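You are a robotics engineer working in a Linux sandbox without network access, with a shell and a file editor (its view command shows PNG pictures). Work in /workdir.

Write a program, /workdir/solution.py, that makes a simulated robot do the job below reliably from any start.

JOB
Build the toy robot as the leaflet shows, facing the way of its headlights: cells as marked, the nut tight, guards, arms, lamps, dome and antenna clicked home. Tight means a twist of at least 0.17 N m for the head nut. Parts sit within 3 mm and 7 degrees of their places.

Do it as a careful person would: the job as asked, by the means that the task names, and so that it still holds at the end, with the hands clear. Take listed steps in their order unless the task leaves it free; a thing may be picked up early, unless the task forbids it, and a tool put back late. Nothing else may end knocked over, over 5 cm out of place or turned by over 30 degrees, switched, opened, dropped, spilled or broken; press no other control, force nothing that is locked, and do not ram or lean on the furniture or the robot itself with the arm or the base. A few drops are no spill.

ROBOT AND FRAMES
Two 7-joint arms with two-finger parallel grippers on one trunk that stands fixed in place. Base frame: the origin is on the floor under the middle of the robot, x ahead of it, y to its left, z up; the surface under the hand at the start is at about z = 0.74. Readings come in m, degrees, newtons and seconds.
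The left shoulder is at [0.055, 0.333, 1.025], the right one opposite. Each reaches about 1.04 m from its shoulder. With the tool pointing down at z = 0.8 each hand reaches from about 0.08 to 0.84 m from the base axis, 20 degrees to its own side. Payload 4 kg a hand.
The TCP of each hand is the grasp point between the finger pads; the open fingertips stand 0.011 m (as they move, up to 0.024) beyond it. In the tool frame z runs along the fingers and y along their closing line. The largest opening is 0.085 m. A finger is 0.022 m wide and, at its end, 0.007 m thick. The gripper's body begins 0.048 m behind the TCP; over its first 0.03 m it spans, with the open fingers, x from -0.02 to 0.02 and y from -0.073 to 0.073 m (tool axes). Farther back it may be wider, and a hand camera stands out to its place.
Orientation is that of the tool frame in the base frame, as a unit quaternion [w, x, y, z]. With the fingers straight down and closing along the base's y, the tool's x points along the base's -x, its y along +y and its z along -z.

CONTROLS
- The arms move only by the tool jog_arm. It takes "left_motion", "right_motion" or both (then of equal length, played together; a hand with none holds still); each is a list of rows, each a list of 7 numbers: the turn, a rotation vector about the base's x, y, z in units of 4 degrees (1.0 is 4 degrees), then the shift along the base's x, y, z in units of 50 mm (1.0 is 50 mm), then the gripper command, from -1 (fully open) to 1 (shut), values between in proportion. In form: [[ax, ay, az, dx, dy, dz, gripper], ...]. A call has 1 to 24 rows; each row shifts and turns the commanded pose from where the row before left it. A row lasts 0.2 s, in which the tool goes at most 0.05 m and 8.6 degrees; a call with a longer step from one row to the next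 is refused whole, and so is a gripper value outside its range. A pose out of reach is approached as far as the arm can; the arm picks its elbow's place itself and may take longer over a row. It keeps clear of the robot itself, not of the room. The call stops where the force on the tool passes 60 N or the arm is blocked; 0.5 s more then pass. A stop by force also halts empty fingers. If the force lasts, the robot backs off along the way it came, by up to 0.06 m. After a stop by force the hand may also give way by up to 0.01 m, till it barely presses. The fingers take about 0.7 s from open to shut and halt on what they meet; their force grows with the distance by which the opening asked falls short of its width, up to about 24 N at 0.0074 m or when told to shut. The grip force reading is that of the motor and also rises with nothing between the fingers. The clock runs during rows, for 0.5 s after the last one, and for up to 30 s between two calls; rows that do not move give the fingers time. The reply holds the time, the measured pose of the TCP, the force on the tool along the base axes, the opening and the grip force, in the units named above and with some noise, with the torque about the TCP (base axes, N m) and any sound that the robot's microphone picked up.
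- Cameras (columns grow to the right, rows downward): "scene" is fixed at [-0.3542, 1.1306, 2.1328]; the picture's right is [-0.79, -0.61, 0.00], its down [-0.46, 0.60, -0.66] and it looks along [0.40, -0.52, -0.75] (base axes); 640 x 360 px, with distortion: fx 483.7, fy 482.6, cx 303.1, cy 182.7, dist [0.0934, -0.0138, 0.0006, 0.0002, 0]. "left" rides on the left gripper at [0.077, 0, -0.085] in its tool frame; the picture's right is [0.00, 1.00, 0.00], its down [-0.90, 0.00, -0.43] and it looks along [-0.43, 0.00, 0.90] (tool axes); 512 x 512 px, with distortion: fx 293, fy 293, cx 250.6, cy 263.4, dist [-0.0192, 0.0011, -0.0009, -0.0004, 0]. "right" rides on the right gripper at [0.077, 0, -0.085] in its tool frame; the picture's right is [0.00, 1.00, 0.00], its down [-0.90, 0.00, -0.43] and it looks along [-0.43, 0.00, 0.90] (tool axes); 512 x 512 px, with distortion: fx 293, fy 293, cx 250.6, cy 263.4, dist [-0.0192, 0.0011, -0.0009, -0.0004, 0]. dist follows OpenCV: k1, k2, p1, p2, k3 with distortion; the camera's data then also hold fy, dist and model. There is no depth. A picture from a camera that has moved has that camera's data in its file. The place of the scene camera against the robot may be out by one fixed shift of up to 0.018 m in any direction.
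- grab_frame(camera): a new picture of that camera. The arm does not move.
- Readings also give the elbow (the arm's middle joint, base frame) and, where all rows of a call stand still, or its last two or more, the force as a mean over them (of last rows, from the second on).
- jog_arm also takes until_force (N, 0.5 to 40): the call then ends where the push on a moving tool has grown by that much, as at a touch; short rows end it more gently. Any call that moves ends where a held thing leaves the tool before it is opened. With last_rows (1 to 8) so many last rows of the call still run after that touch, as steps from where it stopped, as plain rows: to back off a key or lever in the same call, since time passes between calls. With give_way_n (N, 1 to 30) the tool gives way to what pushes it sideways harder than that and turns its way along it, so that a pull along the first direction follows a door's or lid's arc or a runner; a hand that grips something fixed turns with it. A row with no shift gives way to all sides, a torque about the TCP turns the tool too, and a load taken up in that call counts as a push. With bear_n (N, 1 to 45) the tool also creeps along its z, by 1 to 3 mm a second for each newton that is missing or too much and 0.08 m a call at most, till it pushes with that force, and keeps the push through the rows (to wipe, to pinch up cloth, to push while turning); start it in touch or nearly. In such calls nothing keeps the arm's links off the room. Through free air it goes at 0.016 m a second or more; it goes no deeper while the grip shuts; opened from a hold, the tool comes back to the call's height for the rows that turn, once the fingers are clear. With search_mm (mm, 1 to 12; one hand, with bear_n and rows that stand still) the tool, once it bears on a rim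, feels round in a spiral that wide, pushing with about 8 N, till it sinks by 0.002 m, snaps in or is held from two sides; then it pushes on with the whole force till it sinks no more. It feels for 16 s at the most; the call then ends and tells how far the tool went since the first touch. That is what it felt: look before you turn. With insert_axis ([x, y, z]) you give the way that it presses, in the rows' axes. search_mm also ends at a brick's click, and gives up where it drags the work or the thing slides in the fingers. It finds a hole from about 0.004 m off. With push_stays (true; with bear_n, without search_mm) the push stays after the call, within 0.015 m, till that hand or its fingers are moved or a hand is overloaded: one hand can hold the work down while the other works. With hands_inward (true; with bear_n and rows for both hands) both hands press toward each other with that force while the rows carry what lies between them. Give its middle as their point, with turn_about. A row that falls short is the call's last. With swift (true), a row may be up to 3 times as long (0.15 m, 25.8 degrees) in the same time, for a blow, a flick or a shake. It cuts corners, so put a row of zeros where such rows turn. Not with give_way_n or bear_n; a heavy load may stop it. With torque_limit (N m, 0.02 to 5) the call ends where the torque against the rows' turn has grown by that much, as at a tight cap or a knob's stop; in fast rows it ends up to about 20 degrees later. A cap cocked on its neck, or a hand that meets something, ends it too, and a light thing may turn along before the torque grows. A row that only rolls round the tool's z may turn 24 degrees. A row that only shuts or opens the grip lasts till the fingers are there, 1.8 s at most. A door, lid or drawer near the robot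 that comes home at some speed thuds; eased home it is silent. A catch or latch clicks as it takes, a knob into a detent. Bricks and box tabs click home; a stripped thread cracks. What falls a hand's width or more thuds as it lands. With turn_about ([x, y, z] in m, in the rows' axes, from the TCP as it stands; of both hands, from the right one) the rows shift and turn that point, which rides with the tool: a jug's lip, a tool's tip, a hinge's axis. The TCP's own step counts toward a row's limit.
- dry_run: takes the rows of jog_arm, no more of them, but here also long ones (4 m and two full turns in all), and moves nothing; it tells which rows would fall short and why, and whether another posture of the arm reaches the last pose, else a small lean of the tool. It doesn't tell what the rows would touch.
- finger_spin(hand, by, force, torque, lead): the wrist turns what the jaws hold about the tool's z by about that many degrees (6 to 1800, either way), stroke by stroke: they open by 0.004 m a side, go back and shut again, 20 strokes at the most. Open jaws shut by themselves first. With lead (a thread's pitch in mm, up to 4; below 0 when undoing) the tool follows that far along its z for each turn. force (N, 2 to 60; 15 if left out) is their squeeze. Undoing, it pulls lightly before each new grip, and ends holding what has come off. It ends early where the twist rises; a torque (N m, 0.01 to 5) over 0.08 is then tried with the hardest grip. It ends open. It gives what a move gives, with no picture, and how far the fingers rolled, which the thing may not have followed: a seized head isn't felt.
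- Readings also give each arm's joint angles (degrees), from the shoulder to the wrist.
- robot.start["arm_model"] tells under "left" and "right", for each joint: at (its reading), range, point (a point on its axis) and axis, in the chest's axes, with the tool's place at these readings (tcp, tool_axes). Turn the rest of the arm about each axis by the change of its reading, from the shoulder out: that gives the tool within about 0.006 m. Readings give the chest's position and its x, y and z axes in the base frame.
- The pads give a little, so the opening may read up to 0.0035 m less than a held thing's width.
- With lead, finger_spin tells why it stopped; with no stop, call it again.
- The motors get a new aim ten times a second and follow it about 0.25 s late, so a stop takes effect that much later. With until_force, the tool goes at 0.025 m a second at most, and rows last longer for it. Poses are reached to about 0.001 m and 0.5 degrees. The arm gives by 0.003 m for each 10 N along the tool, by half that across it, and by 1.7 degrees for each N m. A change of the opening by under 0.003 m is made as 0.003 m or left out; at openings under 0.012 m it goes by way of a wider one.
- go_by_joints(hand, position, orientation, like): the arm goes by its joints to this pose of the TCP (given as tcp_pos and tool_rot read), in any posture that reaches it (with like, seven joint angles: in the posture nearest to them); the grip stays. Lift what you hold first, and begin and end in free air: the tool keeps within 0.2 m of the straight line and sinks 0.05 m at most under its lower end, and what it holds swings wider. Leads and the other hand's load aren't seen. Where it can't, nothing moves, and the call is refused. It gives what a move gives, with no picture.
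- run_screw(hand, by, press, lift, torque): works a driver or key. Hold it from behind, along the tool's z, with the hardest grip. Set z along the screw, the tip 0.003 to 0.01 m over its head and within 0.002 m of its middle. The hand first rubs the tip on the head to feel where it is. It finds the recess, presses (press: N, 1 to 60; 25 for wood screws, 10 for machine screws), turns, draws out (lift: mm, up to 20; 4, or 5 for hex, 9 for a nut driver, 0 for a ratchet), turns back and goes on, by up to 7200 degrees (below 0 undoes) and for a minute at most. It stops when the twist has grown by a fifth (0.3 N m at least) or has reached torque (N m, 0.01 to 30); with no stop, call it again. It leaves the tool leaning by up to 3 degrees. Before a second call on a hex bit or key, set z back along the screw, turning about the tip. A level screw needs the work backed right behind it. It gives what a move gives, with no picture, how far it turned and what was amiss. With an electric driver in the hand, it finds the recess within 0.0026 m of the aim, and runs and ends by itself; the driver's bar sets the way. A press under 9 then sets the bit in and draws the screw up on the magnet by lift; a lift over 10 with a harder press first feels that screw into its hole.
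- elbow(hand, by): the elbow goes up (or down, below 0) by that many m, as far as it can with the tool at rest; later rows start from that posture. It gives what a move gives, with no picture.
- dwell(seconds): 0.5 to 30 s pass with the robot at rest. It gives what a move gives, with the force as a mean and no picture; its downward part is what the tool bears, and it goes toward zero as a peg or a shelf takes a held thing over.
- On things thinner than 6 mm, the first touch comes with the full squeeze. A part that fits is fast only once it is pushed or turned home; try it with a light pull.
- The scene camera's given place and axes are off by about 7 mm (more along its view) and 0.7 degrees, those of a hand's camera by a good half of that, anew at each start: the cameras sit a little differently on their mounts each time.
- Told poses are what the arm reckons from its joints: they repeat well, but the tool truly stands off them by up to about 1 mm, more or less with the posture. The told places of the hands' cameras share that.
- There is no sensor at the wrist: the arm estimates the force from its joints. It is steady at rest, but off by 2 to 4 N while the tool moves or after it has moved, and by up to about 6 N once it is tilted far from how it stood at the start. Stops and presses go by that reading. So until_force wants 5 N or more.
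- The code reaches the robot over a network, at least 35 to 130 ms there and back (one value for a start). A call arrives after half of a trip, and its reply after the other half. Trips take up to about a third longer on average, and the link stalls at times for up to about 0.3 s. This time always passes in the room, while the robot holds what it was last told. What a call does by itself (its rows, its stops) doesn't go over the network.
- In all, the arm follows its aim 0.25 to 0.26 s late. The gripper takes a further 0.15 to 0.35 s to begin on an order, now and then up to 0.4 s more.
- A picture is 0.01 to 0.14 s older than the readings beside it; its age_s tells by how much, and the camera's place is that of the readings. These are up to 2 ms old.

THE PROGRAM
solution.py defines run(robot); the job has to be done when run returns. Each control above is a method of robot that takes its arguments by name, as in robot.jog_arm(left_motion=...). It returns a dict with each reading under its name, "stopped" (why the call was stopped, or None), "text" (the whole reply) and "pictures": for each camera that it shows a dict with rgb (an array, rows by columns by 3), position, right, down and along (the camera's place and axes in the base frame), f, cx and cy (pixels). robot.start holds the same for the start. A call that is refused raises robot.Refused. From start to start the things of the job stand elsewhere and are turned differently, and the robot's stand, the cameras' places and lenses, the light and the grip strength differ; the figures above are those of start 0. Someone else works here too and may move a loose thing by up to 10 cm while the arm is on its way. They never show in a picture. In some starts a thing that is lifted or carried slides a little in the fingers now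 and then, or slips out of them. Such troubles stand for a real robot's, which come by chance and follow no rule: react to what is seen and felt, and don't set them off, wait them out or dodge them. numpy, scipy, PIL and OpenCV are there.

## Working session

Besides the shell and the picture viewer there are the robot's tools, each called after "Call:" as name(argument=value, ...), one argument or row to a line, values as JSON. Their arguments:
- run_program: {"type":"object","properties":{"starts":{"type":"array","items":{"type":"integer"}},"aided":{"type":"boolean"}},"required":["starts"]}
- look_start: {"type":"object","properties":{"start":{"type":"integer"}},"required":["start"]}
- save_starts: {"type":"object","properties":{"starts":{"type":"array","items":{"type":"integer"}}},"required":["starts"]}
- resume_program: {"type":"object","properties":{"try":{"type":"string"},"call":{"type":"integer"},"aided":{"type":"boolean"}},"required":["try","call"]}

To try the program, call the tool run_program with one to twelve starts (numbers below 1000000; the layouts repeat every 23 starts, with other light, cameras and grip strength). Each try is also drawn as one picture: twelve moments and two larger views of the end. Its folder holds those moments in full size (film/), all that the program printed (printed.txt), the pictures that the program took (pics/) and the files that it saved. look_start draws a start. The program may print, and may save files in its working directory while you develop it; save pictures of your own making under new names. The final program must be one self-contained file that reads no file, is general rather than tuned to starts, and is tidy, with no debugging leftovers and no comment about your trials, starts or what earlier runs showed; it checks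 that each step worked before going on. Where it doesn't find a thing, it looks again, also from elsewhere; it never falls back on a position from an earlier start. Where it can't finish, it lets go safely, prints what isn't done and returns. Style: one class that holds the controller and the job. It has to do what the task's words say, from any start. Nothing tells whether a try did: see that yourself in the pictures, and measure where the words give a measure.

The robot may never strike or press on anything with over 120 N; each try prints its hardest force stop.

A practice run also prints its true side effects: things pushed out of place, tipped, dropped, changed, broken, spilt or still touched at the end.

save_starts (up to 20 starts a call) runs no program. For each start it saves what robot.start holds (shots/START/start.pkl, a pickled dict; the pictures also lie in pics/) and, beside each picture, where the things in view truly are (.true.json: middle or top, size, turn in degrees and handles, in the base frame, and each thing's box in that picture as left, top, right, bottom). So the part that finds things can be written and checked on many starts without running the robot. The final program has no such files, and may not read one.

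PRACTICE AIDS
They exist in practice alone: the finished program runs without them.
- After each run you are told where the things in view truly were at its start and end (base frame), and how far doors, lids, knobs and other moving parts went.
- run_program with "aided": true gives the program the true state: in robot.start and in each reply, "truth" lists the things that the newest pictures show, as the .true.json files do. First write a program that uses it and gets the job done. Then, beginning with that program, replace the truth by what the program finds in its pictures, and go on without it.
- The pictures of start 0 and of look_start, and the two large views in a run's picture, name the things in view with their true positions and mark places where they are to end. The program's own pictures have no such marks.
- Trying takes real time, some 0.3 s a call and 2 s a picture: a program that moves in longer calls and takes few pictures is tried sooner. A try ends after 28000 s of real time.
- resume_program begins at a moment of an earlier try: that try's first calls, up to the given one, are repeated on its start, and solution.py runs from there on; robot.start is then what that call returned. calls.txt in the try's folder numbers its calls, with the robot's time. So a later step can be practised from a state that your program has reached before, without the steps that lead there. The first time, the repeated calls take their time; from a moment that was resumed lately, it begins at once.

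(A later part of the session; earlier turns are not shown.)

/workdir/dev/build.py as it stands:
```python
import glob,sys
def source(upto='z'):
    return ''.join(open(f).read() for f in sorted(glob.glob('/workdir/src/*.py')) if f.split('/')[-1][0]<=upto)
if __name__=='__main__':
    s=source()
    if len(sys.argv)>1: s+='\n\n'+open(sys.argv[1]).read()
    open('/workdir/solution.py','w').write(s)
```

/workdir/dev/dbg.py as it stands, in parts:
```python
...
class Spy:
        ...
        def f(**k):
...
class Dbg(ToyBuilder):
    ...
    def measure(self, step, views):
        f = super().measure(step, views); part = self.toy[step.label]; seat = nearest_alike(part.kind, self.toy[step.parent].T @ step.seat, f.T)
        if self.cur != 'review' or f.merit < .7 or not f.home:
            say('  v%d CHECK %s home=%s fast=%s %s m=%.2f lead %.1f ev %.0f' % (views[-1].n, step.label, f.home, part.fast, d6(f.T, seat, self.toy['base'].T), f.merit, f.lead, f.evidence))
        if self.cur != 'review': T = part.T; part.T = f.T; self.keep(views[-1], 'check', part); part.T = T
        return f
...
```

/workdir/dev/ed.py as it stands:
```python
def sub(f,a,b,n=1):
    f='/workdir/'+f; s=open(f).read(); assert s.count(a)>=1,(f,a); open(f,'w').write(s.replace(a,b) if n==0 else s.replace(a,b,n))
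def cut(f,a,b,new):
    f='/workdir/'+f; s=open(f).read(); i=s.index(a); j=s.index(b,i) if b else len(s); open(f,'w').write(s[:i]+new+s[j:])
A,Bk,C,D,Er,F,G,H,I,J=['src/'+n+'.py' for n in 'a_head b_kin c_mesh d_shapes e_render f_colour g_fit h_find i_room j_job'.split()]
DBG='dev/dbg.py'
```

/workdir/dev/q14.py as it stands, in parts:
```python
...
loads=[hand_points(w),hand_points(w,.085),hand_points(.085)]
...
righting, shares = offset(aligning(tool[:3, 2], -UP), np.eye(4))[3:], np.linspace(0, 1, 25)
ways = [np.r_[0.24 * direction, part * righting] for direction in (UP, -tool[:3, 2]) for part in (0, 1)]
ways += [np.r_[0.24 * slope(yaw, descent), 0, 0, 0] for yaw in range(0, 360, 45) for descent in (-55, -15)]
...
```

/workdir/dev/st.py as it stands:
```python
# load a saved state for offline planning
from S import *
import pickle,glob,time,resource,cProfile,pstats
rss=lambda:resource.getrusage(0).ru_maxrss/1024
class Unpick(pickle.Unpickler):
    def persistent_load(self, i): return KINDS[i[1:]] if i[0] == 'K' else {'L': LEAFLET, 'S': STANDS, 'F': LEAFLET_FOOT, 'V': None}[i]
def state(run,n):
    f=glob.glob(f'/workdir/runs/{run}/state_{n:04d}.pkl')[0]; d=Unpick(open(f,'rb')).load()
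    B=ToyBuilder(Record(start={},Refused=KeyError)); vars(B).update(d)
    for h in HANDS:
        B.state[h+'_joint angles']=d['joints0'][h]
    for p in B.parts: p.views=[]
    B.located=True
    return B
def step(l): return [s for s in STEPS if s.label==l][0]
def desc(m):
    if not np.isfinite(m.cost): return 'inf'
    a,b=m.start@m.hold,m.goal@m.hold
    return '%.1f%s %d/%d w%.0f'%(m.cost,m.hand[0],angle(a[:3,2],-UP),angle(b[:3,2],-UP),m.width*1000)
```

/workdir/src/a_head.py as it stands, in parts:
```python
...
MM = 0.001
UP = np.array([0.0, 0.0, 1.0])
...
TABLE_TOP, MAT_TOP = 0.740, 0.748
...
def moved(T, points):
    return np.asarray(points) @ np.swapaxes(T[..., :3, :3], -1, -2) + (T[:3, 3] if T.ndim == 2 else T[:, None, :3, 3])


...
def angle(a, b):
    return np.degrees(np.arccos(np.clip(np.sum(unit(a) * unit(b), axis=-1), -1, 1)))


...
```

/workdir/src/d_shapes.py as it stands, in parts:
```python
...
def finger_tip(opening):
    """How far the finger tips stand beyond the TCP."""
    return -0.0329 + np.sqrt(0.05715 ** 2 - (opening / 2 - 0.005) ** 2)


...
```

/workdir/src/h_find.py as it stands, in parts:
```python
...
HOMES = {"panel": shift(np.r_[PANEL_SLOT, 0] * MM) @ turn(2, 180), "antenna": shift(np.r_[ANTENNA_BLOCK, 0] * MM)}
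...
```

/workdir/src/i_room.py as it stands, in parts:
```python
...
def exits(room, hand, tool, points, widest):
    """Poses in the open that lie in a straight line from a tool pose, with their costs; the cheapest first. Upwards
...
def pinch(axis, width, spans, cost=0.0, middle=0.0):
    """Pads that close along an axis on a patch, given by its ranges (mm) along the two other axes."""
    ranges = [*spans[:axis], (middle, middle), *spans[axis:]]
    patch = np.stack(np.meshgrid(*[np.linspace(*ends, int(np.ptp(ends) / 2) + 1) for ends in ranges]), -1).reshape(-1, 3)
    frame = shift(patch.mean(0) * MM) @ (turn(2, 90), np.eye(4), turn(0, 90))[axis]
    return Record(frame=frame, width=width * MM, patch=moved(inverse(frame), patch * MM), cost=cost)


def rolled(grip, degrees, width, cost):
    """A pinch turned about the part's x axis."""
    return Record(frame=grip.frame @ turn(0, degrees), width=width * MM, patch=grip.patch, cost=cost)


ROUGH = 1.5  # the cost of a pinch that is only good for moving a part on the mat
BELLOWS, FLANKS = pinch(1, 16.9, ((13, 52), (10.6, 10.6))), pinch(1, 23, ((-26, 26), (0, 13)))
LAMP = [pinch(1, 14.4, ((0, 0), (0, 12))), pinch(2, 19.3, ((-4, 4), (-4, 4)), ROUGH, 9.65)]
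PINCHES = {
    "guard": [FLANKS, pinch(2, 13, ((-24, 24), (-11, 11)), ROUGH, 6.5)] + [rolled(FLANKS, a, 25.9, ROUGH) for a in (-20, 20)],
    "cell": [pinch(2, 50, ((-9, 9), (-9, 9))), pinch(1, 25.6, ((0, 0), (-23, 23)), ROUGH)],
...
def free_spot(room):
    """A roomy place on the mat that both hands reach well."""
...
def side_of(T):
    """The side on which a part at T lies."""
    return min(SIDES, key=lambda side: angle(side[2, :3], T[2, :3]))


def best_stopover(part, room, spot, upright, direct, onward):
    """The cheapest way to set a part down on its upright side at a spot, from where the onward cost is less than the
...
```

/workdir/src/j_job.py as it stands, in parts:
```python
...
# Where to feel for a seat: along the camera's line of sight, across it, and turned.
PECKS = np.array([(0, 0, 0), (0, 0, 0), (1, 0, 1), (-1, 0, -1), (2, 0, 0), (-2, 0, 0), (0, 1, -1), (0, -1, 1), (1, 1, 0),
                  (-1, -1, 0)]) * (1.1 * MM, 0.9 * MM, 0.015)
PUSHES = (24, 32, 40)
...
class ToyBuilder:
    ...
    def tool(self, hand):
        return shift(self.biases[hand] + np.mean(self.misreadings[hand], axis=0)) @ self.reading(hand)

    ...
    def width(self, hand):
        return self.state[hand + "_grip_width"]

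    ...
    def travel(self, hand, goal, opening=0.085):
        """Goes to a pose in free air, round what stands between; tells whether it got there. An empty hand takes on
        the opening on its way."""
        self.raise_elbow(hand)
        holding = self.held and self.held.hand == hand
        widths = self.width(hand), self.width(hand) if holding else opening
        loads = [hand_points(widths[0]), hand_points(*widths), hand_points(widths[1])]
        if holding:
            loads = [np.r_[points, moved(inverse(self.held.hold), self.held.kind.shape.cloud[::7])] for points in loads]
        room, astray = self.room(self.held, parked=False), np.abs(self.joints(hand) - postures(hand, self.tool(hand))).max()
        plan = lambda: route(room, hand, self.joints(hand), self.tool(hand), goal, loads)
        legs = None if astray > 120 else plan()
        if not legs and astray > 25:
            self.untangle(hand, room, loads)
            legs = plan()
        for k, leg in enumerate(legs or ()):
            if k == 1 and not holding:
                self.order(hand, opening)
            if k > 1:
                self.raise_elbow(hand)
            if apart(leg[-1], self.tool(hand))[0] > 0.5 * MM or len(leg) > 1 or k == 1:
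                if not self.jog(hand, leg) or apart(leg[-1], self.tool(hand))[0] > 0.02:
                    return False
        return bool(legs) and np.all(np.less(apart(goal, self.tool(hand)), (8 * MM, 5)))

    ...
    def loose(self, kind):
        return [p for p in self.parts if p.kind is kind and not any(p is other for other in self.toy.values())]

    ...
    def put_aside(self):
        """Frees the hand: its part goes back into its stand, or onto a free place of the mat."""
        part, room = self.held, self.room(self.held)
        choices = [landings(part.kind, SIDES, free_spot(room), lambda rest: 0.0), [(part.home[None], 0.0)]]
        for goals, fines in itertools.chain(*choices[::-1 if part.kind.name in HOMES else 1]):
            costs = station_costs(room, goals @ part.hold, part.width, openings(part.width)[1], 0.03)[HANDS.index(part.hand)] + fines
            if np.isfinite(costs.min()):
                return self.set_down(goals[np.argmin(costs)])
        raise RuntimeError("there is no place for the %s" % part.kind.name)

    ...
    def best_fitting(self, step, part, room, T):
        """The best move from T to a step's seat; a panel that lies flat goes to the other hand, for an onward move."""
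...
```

```bash
cd /workdir/dev; sed -n 1,110p ../runs/022_start201/log.txt | cut -c1-210
```

```text
faults []
  bearings ['-0.08/0', '-0.08/0', '1.10/458', '1.04/162', '1.02/440', '1.01/477', '1.01/486', '1.09/389'] base z 748.0 tilt 0.01
survey t=66 cpu=35 base [0.57 0.04] 140 missing [] unsure []
== left guard  #44 t=66 cpu=35 mb=209
  take guard right cost 2.0 lean 9/9 open 34 at [ 0.62 -0.37  0.75] up 0->0 tip [19.  0.  5.]
    v11 inspect [-1.1 0.5 -0.0 | -0.5 -0.1 -0.1] m=1.13 lead 1.5 3.6 plain 
  taken w=23.2/23.0
    v12 toy [-0.6 -0.1 0.4 | 0.0 -0.0 0.0] m=1.08 
    v13 held [-0.0 -0.0 0.4 | -0.4 1.1 -0.1] m=1.10 n=115
    v13 toy [0.3 0.2 0.8 | 0.1 -0.0 -0.0] m=1.08 
    v14 held [0.1 -0.0 -0.1 | 0.1 0.1 -0.0] m=1.09 n=115
    v14 toy [0.2 -0.1 -0.2 | -0.0 -0.1 0.0] m=1.07 
  lowered to 0.6 peck [0. 0. 0.] F [-1.9 -0.4  2.9]
      #80 t=148 jog_arm {'bear_n': 24}  F=[-7.9 -7.2 24.8] z=816.1 w=22.7 | heard: snap
    v15 toy [0.4 -0.1 0.3 | -0.0 0.0 -0.1] m=1.12 
  v15 CHECK left guard home=True fast=True [-0.1 -0.1 -0.2 | -0.2 0.1 -0.0] m=1.15 lead 22.4 ev 5317
== right guard  #84 t=153 cpu=40 mb=223
  take guard right cost 5.9 lean 9/20 open 37 at [ 0.62 -0.19  0.75] up 29->0 tip [-0.  0.  7.]
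    v16 inspect [-0.4 -0.1 0.8 | 0.1 0.1 0.0] m=1.13 lead 5.4 13.9 plain 
  !! SETBACK RuntimeError('the fingers missed the guard') ['fetch', 'take', 'take', 'grasp']
== right guard  #100 t=191 cpu=50 mb=200
  take guard right cost 5.9 lean 9/20 open 37 at [ 0.62 -0.19  0.75] up 29->0 tip [-0.  0.  7.]
    v17 inspect [4.8 -1.2 5.9 | -0.1 62.2 2.1] m=0.97 lead 5.5 plain 
  !! SETBACK RuntimeError('the guard lies otherwise than planned') ['fetch', 'take', 'take']
== right guard  #108 t=208 cpu=56 mb=207
  take guard right cost 6.6 lean 36/73 open 24 at [ 0.63 -0.19  0.75] up 91->30 tip [12.  4.  6.]
    v18 inspect [0.3 -0.6 -0.2 | -0.1 -1.1 0.0] m=1.10 lead 8.6 13.3 plain 
  taken w=13.1/13.0
  SET DOWN guard [ 0.39 -0.06  0.78]
    v19 held [-0.0 -0.1 -0.1 | 0.1 -0.1 -0.1] m=1.11 n=79
    v20 inspect [-6.1 11.3 0.2 | -0.2 -0.4 42.0] m=0.74 lead 1.7 plain 
  take guard left cost 2.2 lean 9/9 open 34 at [ 0.39 -0.04  0.75] up 0->0 tip [19.  0.  6.]
    v21 inspect [-30.5 -19.9 13.0 | -28.9 -177.0 0.7] m=1.16 lead 7.9 10.4 plain 
  !! SETBACK RuntimeError('the guard lies otherwise than planned') ['fetch', 'take', 'take']
== right guard  #148 t=306 cpu=150 mb=195
  take guard right cost 14.3 lean 20/52 open 31 at [ 0.36 -0.06  0.76] up 179->108 tip [0. 1. 3.]
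    v22 inspect [0.5 -1.4 0.4 | 0.6 -0.3 -0.3] m=1.10 lead 3.4 11.7 plain 
  !! SETBACK RuntimeError('the fingers missed the guard') ['fetch', 'take', 'take', 'grasp']
== right guard  #164 t=363 cpu=184 mb=212
  take guard right cost 14.1 lean 20/52 open 31 at [ 0.36 -0.07  0.76] up 180->108 tip [0. 1. 3.]
    v23 inspect [-6.6 3.1 0.3 | -0.3 -0.6 0.4] m=1.06 lead 3.8 plain 
  !! SETBACK RuntimeError('the guard lies otherwise than planned') ['fetch', 'take', 'take']
== right guard  #169 t=399 cpu=217 mb=207
  take guard right cost 13.6 lean 21/52 open 31 at [ 0.35 -0.06  0.76] up 179->108 tip [7. 1. 5.]
    v24 inspect [0.0 0.1 -0.0 | 0.0 0.1 -0.0] m=1.11 lead 3.6 4.4 plain 
  !! SETBACK RuntimeError('the fingers missed the guard') ['fetch', 'take', 'take', 'grasp']
== right guard  #181 t=446 cpu=254 mb=207
  take guard right cost 13.7 lean 20/52 open 31 at [ 0.35 -0.06  0.76] up 180->108 tip [7. 1. 5.]
    v25 inspect [6.7 -2.4 -0.4 | -0.0 0.3 0.1] m=1.13 lead 3.2 plain 
  !! SETBACK RuntimeError('the guard lies otherwise than planned') ['fetch', 'take', 'take']
== right guard  #188 t=487 cpu=284 mb=207
  take guard right cost 14.3 lean 20/52 open 31 at [ 0.36 -0.07  0.76] up 180->108 tip [0. 1. 3.]
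    v26 inspect [0.3 -0.3 0.2 | 0.0 0.4 -0.0] m=1.14 lead 3.8 9.6 plain 
  !! SETBACK RuntimeError('the fingers missed the guard') ['fetch', 'take', 'take', 'grasp']
== right guard  #204 t=545 cpu=314 mb=207
  take guard right cost 14.4 lean 20/52 open 31 at [ 0.36 -0.07  0.76] up 180->108 tip [4. 1. 3.]
    v27 inspect [-26.2 13.1 -1.0 | 0.4 -17.4 6.3] m=1.17 lead 0.7 UNSURE 
  !! SETBACK RuntimeError('the guard lies otherwise than planned') ['fetch', 'take', 'take']
== right guard  #211 t=590 cpu=343 mb=207
    study guard
    v28 inspect [0.0 -0.7 -0.7 | -1.3 -3.5 -0.5] m=1.14 lead 7.7 13.0 plain 
  take guard right cost 7.9 lean 46/82 open 37 at [ 0.33 -0.05  0.76] up 159->42 tip [18.  1.  5.]
    v29 inspect [-0.1 -0.4 0.4 | 0.3 0.0 -0.1] m=1.10 lead 6.5 16.8 plain 
  taken w=25.6/25.9
  SET DOWN guard [ 0.43 -0.04  0.79]
    v30 held [0.4 -0.2 -0.3 | 1.6 -0.9 -1.9] m=1.15 n=46
    v31 inspect [-22.2 7.8 0.2 | -0.2 0.1 14.5] m=1.12 lead 2.8 plain 
  take guard left cost 2.2 lean 18/18 open 34 at [ 0.41 -0.04  0.75] up 0->0 tip [12.  0.  6.]
    v32 inspect [-2.0 0.9 -0.0 | -0.1 -0.4 -0.1] m=1.15 lead 4.0 1.2 plain 
  taken w=22.7/23.0
    v33 held [0.8 -0.1 0.2 | -0.1 -0.4 0.2] m=1.09 n=106
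    v33 toy [1.6 1.0 -0.8 | 0.1 0.2 -0.1] m=1.07 
    v34 held [0.1 0.0 -0.2 | 0.0 0.1 -0.0] m=1.09 n=104
    v34 toy [0.0 0.0 -0.1 | 0.0 -0.0 0.0] m=1.06 
  lowered to 0.8 peck [0. 0. 0.] F [ 0.  -1.4  2.6]
      #274 t=713 jog_arm {'bear_n': 24}  F=[-6.8  1.8 24. ] z=818.0 w=22.7 | heard: snap
    v35 toy [0.1 0.3 -0.5 | 0.1 0.0 0.0] m=1.06 
  v35 CHECK right guard home=True fast=True [-0.1 -0.2 0.1 | -0.3 0.0 0.4] m=1.16 lead 23.0 ev 5581
== right cell  #278 t=718 cpu=367 mb=219
  take cell left cost 2.1 lean 13/30 open 61 at [0.47 0.48 0.76] up 77->90 tip [ 0.  1. -0.]
    v36 inspect [0.5 -0.5 1.3 | -0.2 -0.0 -0.1] m=1.11 lead 7.6 12.7 plain 
  taken w=49.9/50.0
    v37 held [0.6 -0.4 1.0 | -0.3 0.9 0.3] m=1.08 n=178
    v37 toy [-1.8 1.8 0.7 | -0.3 0.0 0.0] m=1.01 
    v38 held [-0.6 -0.0 0.1 | -0.2 -0.3 -0.3] m=1.00 n=178
    v38 toy [-0.3 -0.2 0.2 | 0.1 0.0 -0.0] m=0.98 
      #308 t=764 jog_arm {'until_force': 6} row 5 (left hand): touch F=[ 0.7 -0.8 -0.9] z=821.0 w=49.9 | 
  lowered to 10.8 peck [0. 0. 0.] F [ 0.7 -0.6 -1. ]
    v39 held [0.2 0.0 -0.2 | -0.0 0.2 0.0] m=0.96 n=177
    v39 toy [0.1 0.3 -0.2 | 0.0 0.0 0.1] m=0.98 
  lowered to 6.0 peck [0. 0. 0.] F [ 0.9  1.1 -0.8]
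    v40 toy [0.0 0.0 -0.1 | 0.0 -0.1 -0.1] m=1.00 
  v40 CHECK right cell home=True fast=False [-0.5 -0.1 0.1 | -0.0 0.3 0.6] m=1.08 lead 5.1 ev 1983
== left cell  #322 t=778 cpu=372 mb=239
  take cell left cost 2.1 lean 15/30 open 61 at [0.36 0.46 0.76] up 90->90 tip [ 0.  1. -0.]
    v41 inspect [0.0 -1.9 0.1 | 0.0 0.1 -0.1] m=1.09 lead 3.6 7.7 plain 
      #334 t=796 jog_arm {} row 6 (left hand): the held thing left the tool; the commanded pose is now the measured one F=[ 0.7  0.5 -2.4] z=805.9 w=38.7 | 
  !! SETBACK RuntimeError('the cell slipped out of the fingers') ['fetch', 'take', 'take', 'glide', 'jog', 'jog', 'play', '<genexpr>', 'call', 'call']
== left cell  #335 t=797 cpu=375 mb=240
    RECOVER cell [0.36 0.46 0.78]
    recovered [0.36 0.46 0.76] merit 1.10
  take cell left cost 2.5 lean 8/53 open 61 at [0.36 0.46 0.76] up 89->90 tip [11. -4.  0.]
    v44 inspect [0.1 1.3 -2.9 | -0.1 -0.8 0.3] m=1.15 lead 4.0 6.2 plain 
  taken w=49.9/50.0
    v45 held [-0.2 0.2 3.0 | 0.2 0.6 0.3] m=1.00 n=189
    v45 toy [0.4 -2.5 -1.9 | 0.0 0.0 -0.1] m=1.02 
    v46 held [-0.6 -0.0 0.3 | 0.0 0.4 0.8] m=0.96 n=189
    v46 toy [-0.4 -0.2 0.3 | 0.1 0.0 0.0] m=1.06 
  lowered to 5.8 peck [0. 0. 0.] F [-0.4  0.5 -0.4]
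    v47 toy [0.1 0.2 0.6 | 0.1 -0.1 0.0] m=1.00 
```

```bash
cd /workdir; cat src/d_shapes.py; sed -n '/^def standing/,/^def /p;/^SIDES/p' src/*.py
```

```text
PANEL_SLOT, ANTENNA_BLOCK, MAT_HALF = (-105, 160), (-70, -385), (140, 430)


# Each part is drawn as it sits on the finished robot: x to the front, z up, its foot at z = 0.

def bore(radius, bottom, top):
    """The darkness in a narrow hole."""
    return turned("hole", (radius, bottom + 0.1), (radius, top - 0.1), count=12)


def base_pieces():
    deck, bay_y = 40, 23
    bay = oblong(25.75, 13.4)
    hull = oblong(55, 45, 6)
    half = np.concatenate([hull[:10], [(-55, 0), (55, 0)]]) - (0, bay_y)
    side = placed(shift(0, bay_y, 0), stack("grey", (half, 8), (half, deck), (bay, deck), (bay, 28)))
    side += block("grey", (-30, 30), (45, 68), (36, deck))
    rib = (15, 3.9)
    side += placed(shift(0, 57, 0), stack("grey", (oblong(*rib), deck), (oblong(*rib), 46.4),
                                             (oblong(rib[0] - 1, rib[1] - 1), 46.4 + 1.5)))
    track = oblong(64, 18, 17.99, 7) + (0, 18)
    side += placed(turn(0, 90), prism("black", track, -67.8, -46.4))
    for x in (-45, -15, 15, 45):
        side += placed(shift(x, 67.8, 18) @ turn(0, -90), turned("gold", (13, 0), (13, 0.4), count=16))
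    side += placed(shift(55, 26, 25) @ turn(1, 90), turned("glass", *cap(8, 0, 5.8, 3), count=16))
    marks = []
    for s in (1, -1):
        bar = prism("black", oblong(1.95, 8), deck, deck + 0.1)
        cross = prism("red", oblong(1.95, 8), deck, deck + 0.1) + prism("red", oblong(8, 1.95), deck, deck + 0.1)
        marks += placed(shift(41 * s, bay_y * s, 0), bar) + placed(shift(41 * s, -bay_y * s, 0), cross)
    square = oblong(5, 5)
    mast = stack("steel", (square, deck), (square, 206.5), (0.75 * square, 208))
    return mirrored(side) + marks + mast + turned("steel", (3, 208), (3, 218), count=12)


def guard_pieces():
    outline = np.array([(-60, 0), (60, 0), (60, 3), (25, 13), (-25, 13), (-60, 3)])
    return placed(turn(0, 90), prism("red", outline, -11.5, 11.5))


def cell_pieces():
    """The cell stands about its middle, its plus end up."""
    r = 12.8
    pieces = turned("navy", (r, -25), (r, 9.7)) + turned("cream", (r, 9.7), (r, 23))
    return pieces + turned("steel", (3.3, 23), (3.3, 25), count=12)


def cover_pieces():
    hole, wall, inside = oblong(5.4, 5.4), oblong(33, 43, 5), oblong(31, 41, 3)
    boss = circle(19.8)
    return stack("blue", (hole, 19), (inside, 19), (inside, 0), (wall, 0), (wall, 21), (boss, 21),
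                 (boss, 34), (hole, 34), hollow=True)


def waist_pieces():
    r, hole = 22.75, 7.5
    return turned("black", (hole, 0), (r, 0), (r, 17.8), (hole, 17.8), hollow=True, count=32)


def torso_pieces():
    hole, wall = oblong(5.4, 5.4), oblong(23, 39, 5.3)
    top, shelf = 68, 43.8
    side = block("blue", (-11.8, 11.8), (39, 63), (34.8, shelf))
    peg = oblong(4.5, 4.5)
    side += placed(shift(0, 52, 0), stack("grey", (peg, shelf), (peg, 56.2), (0.75 * peg, 56.2 + 2)))
    side += prism("gold", np.array([(17.8, 28), (-4.8, 28 + 7), (-4.8, 28 - 7)]), top, top + 0.1)
    front = [(26.7, 30), 23.2, (8.5, 50)]
    back = [(18.4, 22), 15, (8.5, 50)]
    for s, (wall_y, lip_y, zs) in ((1, front), (-1, back)):
        side += block("blue", (s * 23, s * 30.8), wall_y, zs)
        side += block("blue", (s * 28, s * 30.8), (lip_y, wall_y[0]), zs)
        side += block("blue", (s * 23, s * 30.8), (0, wall_y[0]), (zs[0], zs[0] + 3))
    return stack("blue", (hole, 0), (wall, 0), (wall, top), (hole, top), hollow=True) + mirrored(side)


def panel_pieces():
    face = placed(shift(2, 0, 0), block("black", (0, 0.1), (-18.5, 18.5), (32.5, 46)))
    for y, material in ((-12.8, "red"), (0, "gold"), (12.8, "green")):
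        face += placed(shift(2, y, 23) @ turn(1, 90), turned(material, (4.8, 0), (4.8, 0.1), count=14))
    return block("cream", (-2, 2), (-26, 26), (0, 54.3)) + face


def backpack_pieces():
    """The origin is under the antenna's socket; the flange is ahead."""
    top = 50
    pieces = prism("gold", oblong(10, 18, 4), 0, top)
    return pieces + block("gold", (10, 15), (-13.5, 13.5), (0, top)) + block("gold", (15, 19), (-18, 18), (0, top))


def neck_pieces():
    r, hole = 16.7, 7.5
    return turned("brass", (hole, 0), (r, 0), (r, 12), (hole, 12), hollow=True, count=32)


def head_pieces():
    hole, wall = oblong(5.4, 5.4), oblong(23, 27, 5)
    top, rim, ear = 37.9, 43.8, 23.2
    pieces = stack("grey", (hole, 0), (wall, 0), (wall, top), (hole, top), hollow=True)
    pieces += turned("grey", (14.4, top), (17.3, top), (17.3, rim), (14.4, rim), hollow=True)
    side = block("grey", (-8.8, 8.8), (27, 45), (14, ear))
    side += placed(shift(0, 36.9, 0), turned("steel", (2.6, ear), (2.6, 31.2), count=12))
    side += block("gold", (23, 23 + 0.2), (4, 17.5), (19.5, 30))
    return pieces + mirrored(side) + block("black", (23, 23 + 0.1), (-22.8, 22.8), (4, 34))


def nut_pieces():
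    r, step = 12.3, 3.2
    return turned("brass", (8.7, 0), (8.7, step), (r, step), (r, 17.3)) + bore(3, -0.2, 17.5)


def arm_pieces():
    """The origin is under the shoulder's socket."""
    hole, cube, peg = oblong(4.3, 4.3), oblong(12.1, 11, 3.2), oblong(3.45, 3.45)
    pieces = stack("grey", (hole, 14), (hole, 0), (cube, 0), (cube, 21.3))
    pieces += placed(shift(0, 0, 10.5) @ turn(1, 90), turned("black", (8.3, 12.1), (8.3, 53.3), count=16))
    pieces += block("grey", (53.3, 73.1), (-8.8, 8.8), (0.5, 10))
    return pieces + placed(shift(64.3, 0, 0), stack("grey", (peg, 10), (peg, 21.2), (0.7 * peg, 23.2)))


def claw_pieces():
    """The origin is under its square hole."""
    hole, wall, top = oblong(3.7, 3.7), oblong(9, 9) + (0, 0), 12
    section = np.array([(8.9, 0, 0), (8.9, 0, top), (16, 0, top), (16, 0, 0)])
    ring = skin([moved(shift(22.3, 0, 0) @ turn(2, a), section) for a in np.linspace(29, 360 - 29, 21)], "red")
    return stack("red", (hole, 0), (wall, 0), (wall, top), (hole, top), hollow=True) + ring


def antenna_pieces():
    pieces = turned("steel", (2.8, 1.5), (2.8, 13), count=12)
    pieces += turned("black", (6.75, 13), (6.75, 29), (2.3, 32.2), count=16)
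    ball = [(5 * np.sin(a), 88 - 5 * np.cos(a)) for a in np.linspace(0.3, 3.0, 7)]
    return pieces + turned("steel", (2, 32.2), (2, 88 - 4), count=12) + turned("red", *ball, count=12)


def dome_pieces():
    return turned("orange", (18.5, 22), (18.5, 0), (20.8, 0), *cap(20.8, 21, 13), count=32)


def lamp_pieces(colour):
    return turned(colour, (7.15, 0), *cap(7.15, 12.4, 6.9, 4), count=16) + bore(2.9, -0.2, 9)


def leaflet_pieces():
    """The card leans back from its foot, which runs along y; it is tiled, as a face can't be drawn in part."""
    tiles = [block("cream", (0, 2), (y, y + 110), (z, z + 100)) for y in range(-220, 220, 110) for z in range(0, 300, 100)]
    return placed(turn(1, 25), sum(tiles, []))


def stand_pieces():
    """What is fixed on the mat: the panel's slot, the antenna's block and the cells' cradles."""
    slot = stack("wood", *[(o + PANEL_SLOT, z) for o, z in ((oblong(7.5, 32), 0), (oblong(7.5, 32), 14),
                                                             (oblong(2.7, 27), 14), (oblong(2.7, 27), 0.1))])
    cradles = [block("wood", (x - 1.5, x + 1.5), (y - 10, y + 10), (0, 4))[0] for x in (-113, -88) for y in (273, 368)]
    return slot + cradles + prism("wood", oblong(9, 9) + ANTENNA_BLOCK, 0, 11)


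def finger_pieces(opening):
    """The hand in its tool frame; only the faces of the pads are drawn exactly."""
    gap, tip = opening / MM / 2 - 0.3, finger_tip(opening) / MM
    face = oblong(11, 18.75, 2.5, 3) + (0, tip - 18.75)
    pad = placed(turn(0, 90), prism("black", face, -gap - 0.2, -gap) + prism("hand", face, -gap - 6.9, -gap - 0.2))
    back = block("hand", (-9, 9), (gap + 5, gap + 14), (tip - 40, tip - 5))
    links = skin([np.c_[oblong(21, w) + (0, y), np.full(4, z)] for w, y, z in
                  ((32, 44, -90), (16.5, gap + 18.5, tip - 48), (9.7, gap + 10.3, tip - 37))], "hand")
    return mirrored(pad + back + links) + block("hand", (-20, 20), (-40, 40), (-90, -46))


def finger_tip(opening):
    """How far the finger tips stand beyond the TCP."""
    return -0.0329 + np.sqrt(0.05715 ** 2 - (opening / 2 - 0.005) ** 2)


SHAPES = {name: mesh(pieces) for name, pieces in {
    "base": base_pieces(), "guard": guard_pieces(), "cell": cell_pieces(), "cover": cover_pieces(),
    "waist ring": waist_pieces(), "torso": torso_pieces(), "panel": panel_pieces(),
    "backpack": backpack_pieces(), "neck ring": neck_pieces(), "head": head_pieces(), "nut": nut_pieces(),
    "arm": arm_pieces(), "claw": claw_pieces(), "antenna": antenna_pieces(), "dome": dome_pieces(),
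    "red lamp": lamp_pieces("red"), "green lamp": lamp_pieces("green")}.items()}
MAT = mesh(block("mat", (-140, 140), (-430, 430), (-8, 0)), 40)
LEAFLET, STANDS = mesh(leaflet_pieces(), 12), mesh(stand_pieces())
LEAFLET_FOOT = mesh(block("other", (-10, 210), (-232, 232), (0, 9)), 12)
SIDES = [np.eye(4), turn(0, 90), turn(0, -90), turn(1, 90), turn(1, -90), turn(0, 180)]
def standing(shape, orientation, spot):
    """A shape in the given orientation with its middle over a spot and its lowest point on it."""
    R = orientation[:3, :3]
    return pose(spot - np.r_[(R @ shape.middle)[:2], np.min(shape.corners @ R[2])], R)


def settled(shape, T, mat):
```

```bash
cd /workdir/dev; cat > e14.py <<'E'
from ed import *
sub(I,"for part in (0, 1)]","for part in (0, 1, 2)]")
sub(I,"(k < 4)","(k < 6)")
sub(J,"        if not legs and astray > 25:","        if not legs and (astray > 25 or not exits(room, hand, self.tool(hand), *loads[:2])):")
sub(J,"""        for k, leg in enumerate(legs or ()):
""","""        for k, leg in enumerate(legs or ()):
            if holding and self.width(hand) < self.held.width - 2.5 * MM:
                self.held.width = self.width(hand)
                raise RuntimeError("the %s has slid in the fingers" % self.held.kind.name)
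""")
sub(I,"""BELLOWS, FLANKS = pinch(1, 16.9, ((13, 52), (10.6, 10.6))), pinch(1, 23, ((-26, 26), (0, 13)))""",
"""BELLOWS, WAIST = pinch(1, 16.9, ((13, 52), (10.6, 10.6))), pinch(1, 23, ((-26, 26), (6.5, 6.5)))""")
sub(I,"""    "guard": [FLANKS, pinch(2, 13, ((-24, 24), (-11, 11)), ROUGH, 6.5)] + [rolled(FLANKS, a, 25.9, ROUGH) for a in (-20, 20)],""",
"""    "guard": [pinch(1, 23, ((-26, 26), (0, 13))), pinch(2, 13, ((-24, 24), (-11, 11)), ROUGH, 6.5),
              rolled(WAIST, -20, 25.9, ROUGH), rolled(WAIST, 20, 25.9, ROUGH)],""")
sub(J,"choices[::-1 if part.kind.name in HOMES else 1]",'choices[::-1 if part.kind.name == "panel" else 1]')
sub(J,"""PECKS = np.array([(0, 0, 0), (0, 0, 0), (1, 0, 1), (-1, 0, -1), (2, 0, 0), (-2, 0, 0), (0, 1, -1), (0, -1, 1), (1, 1, 0),
                  (-1, -1, 0)])""","""PECKS = np.array([(0, 0, 0), (0, 0, 0), (1, 0, 1), (-1, 0, -1), (2, 0, 0), (-2, 0, 0), (0, 1, -1), (0, -1, 1), (3.2, 0, 0),
                  (-3.2, 0, 0)])""")
sub(DBG,"if self.cur != 'review' or f.merit < .7 or not f.home:","if views and (self.cur != 'review' or f.merit < .7 or not f.home):")
E
python e14.py; grep -n "HOMES" ../src/*.py | cut -c1-200; python build.py dbg.py; cat S.py; ./py q14.py | tail -22
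cat > q16.py <<'E'
from st import *
import sys
def plan(run,n,label):
    B=state(run,n); s=step(label); t=time.time()
    for part in B.loose(s.kind):
        if part.T is None: continue
        room=B.room(part); move=B.best_fitting(s,part,room,part.T)
        msg='%s #%d up %.0f direct %s'%(run,n,angle(part.T[:3,2],UP),desc(move))
        if move.cost>6.5:
            d=best_stopover(part,room,free_spot(B.room()),side_of(s.seat),move.cost,lambda T:B.best_fitting(s,part,room,T).cost)
            msg+=' | detour '+desc(d)
            if np.isfinite(d.cost): move=d; msg+=' up->%.0f z %.0f'%(angle(d.goal[:3,2],UP),(moved(d.goal,s.kind.shape.middle)[2]-MAT_TOP)*1000)
        if np.isfinite(move.cost): msg+=' tip %s'%(moved(move.hold, finger_tip(move.width) * UP) * 1000).round()
        print(msg,'%.0fs'%(time.time()-t),flush=True)
if __name__=='__main__':
    for n in (84,108,148,164,211): plan('022_start201',n,'right guard')
E
./py q16.py
```

```text
../src/h_find.py:37:HOMES = {"panel": shift(np.r_[PANEL_SLOT, 0] * MM) @ turn(2, 180), "antenna": shift(np.r_[ANTENNA_BLOCK, 0] * MM)}
../src/h_find.py:146:    return [mat @ HOMES[kind.name]] if kind.name in HOMES else []
../src/h_find.py:340:        if best.merit > 0.85 or best.merit > 0.6 and kind.name in HOMES and best.T[2, 2] > 0.9:
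../src/i_room.py:367:        if kind.name in HOMES and np.ptp(kind.shape.corners @ side[2, :3]) > 0.02:
../src/j_job.py:432:        if part.home is None or part.kind.name not in HOMES:
import sys,glob,os; sys.path.insert(0,'/workdir/dev')
os.environ.setdefault('OPENBLAS_NUM_THREADS','1')
import linecache
_src=''.join(open(_f).read() for _f in sorted(glob.glob('/workdir/src/*.py')))
_src=_src.replace('return Record(points=points[keep], normal','return Record(share=share[keep], edges=edges[edge][keep], points=points[keep], normal')
linecache.cache['SRC']=(len(_src),None,_src.splitlines(True),'SRC')
exec(compile(_src,'SRC','exec'))
cv2.setNumThreads(1)
np.set_printoptions(precision=4,suppress=True,linewidth=160)
exits [(np.float64(2.36), array([0.502 , 0.0227, 1.0101])), (np.float64(3.04), array([0.4711, 0.0231, 1.0287]))]
0 ......................... XXXXXXXXXXXXXXXXXXXXXXXXX XXXXXXX..................
1 ......................... XXXXX.XXXXXXXXXXXXXXXXXXX XXXXXXX..................
2 ......................... XXXXXXXXXXXXXXXXXXXXXXXXX XXXXXX...................
3 ......................... XXXXXXXXXXXXXXXXXXXXXXXXX XXXXXX...................
4 ......................... XXXXXXXXXXXXXXXXXXXXXXXXX XXXXXX...................
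5 ......................... XXXXXXXXXXXXXXXXXXXXXXXXX XXXX.....................
6 .XXXX.................... XXXXXXXXXXXXXXXXXXXXXXXXX XXXXXXX..................
7 .XX...................... XXXXXXXXXXXXXXXXXXXXXXXXX XXXXXX...................
8 .XXXX.................... XXXXXXXXXXXXXXXXXXXXXXXXX XXXXXXXX.................
9 .XXX..................... XXXXXXXXXXXXXXXXXXXXXXXXX XXXXXXXXXX...............
10 .XXXXXX.................. XXXXXXXXXXXXXXXXXXXXXXXXX XXXXXXXXXX...............
11 .XXXXXXXX................ XX......................X XXXXXXXXXXXXXXX..........
12 .XXXXXXX................. XXXXXXXXXXXXXXXXXXXXXXXXX XXXXXXXXXX...............
13 .XXXXXXXXXX.............. X........................ XXXXXXXXXXXXX............
14 .XXXXXX.................. XXXXXXXXXXXXXXXXXXXXXXXXX XXXXXXXXXX...............
15 .XXXXXXXX................ X........................ XXXXXXXXXXXXXX...........
16 .XXXX.................... XXXXXXXXXXXXXXXXXXXXXXXXX XXXXXXXX.................
17 .XXX..................... XX....................... XXXXXXXXX................
18 .XXXX.................... XXXXXXXXXXXXXXXXXXXXXXXXX XXXXXXX..................
19 .XX...................... XXXXXXXXXXXXXXXXXXXXXXXXX XXXXXX...................
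True
022_start201 #84 up 29 direct inf | detour 5.9r 8/19 w26 up->0 z 12 tip [7. 1. 3.] 7s
022_start201 #108 up 91 direct inf | detour 6.6r 35/72 w13 up->30 z 34 tip [12.  4.  6.] 67s
022_start201 #148 up 179 direct inf | detour 13.7l 0/60 w23 up->120 z 21 tip [11. -0.  3.] 32s
022_start201 #164 up 180 direct inf | detour 13.7l 0/60 w23 up->120 z 21 tip [11.  0.  3.] 32s
022_start201 #211 up 163 direct inf | detour 8.5r 46/82 w26 up->42 z 44 tip [-16.  -1.   3.] 18s
```

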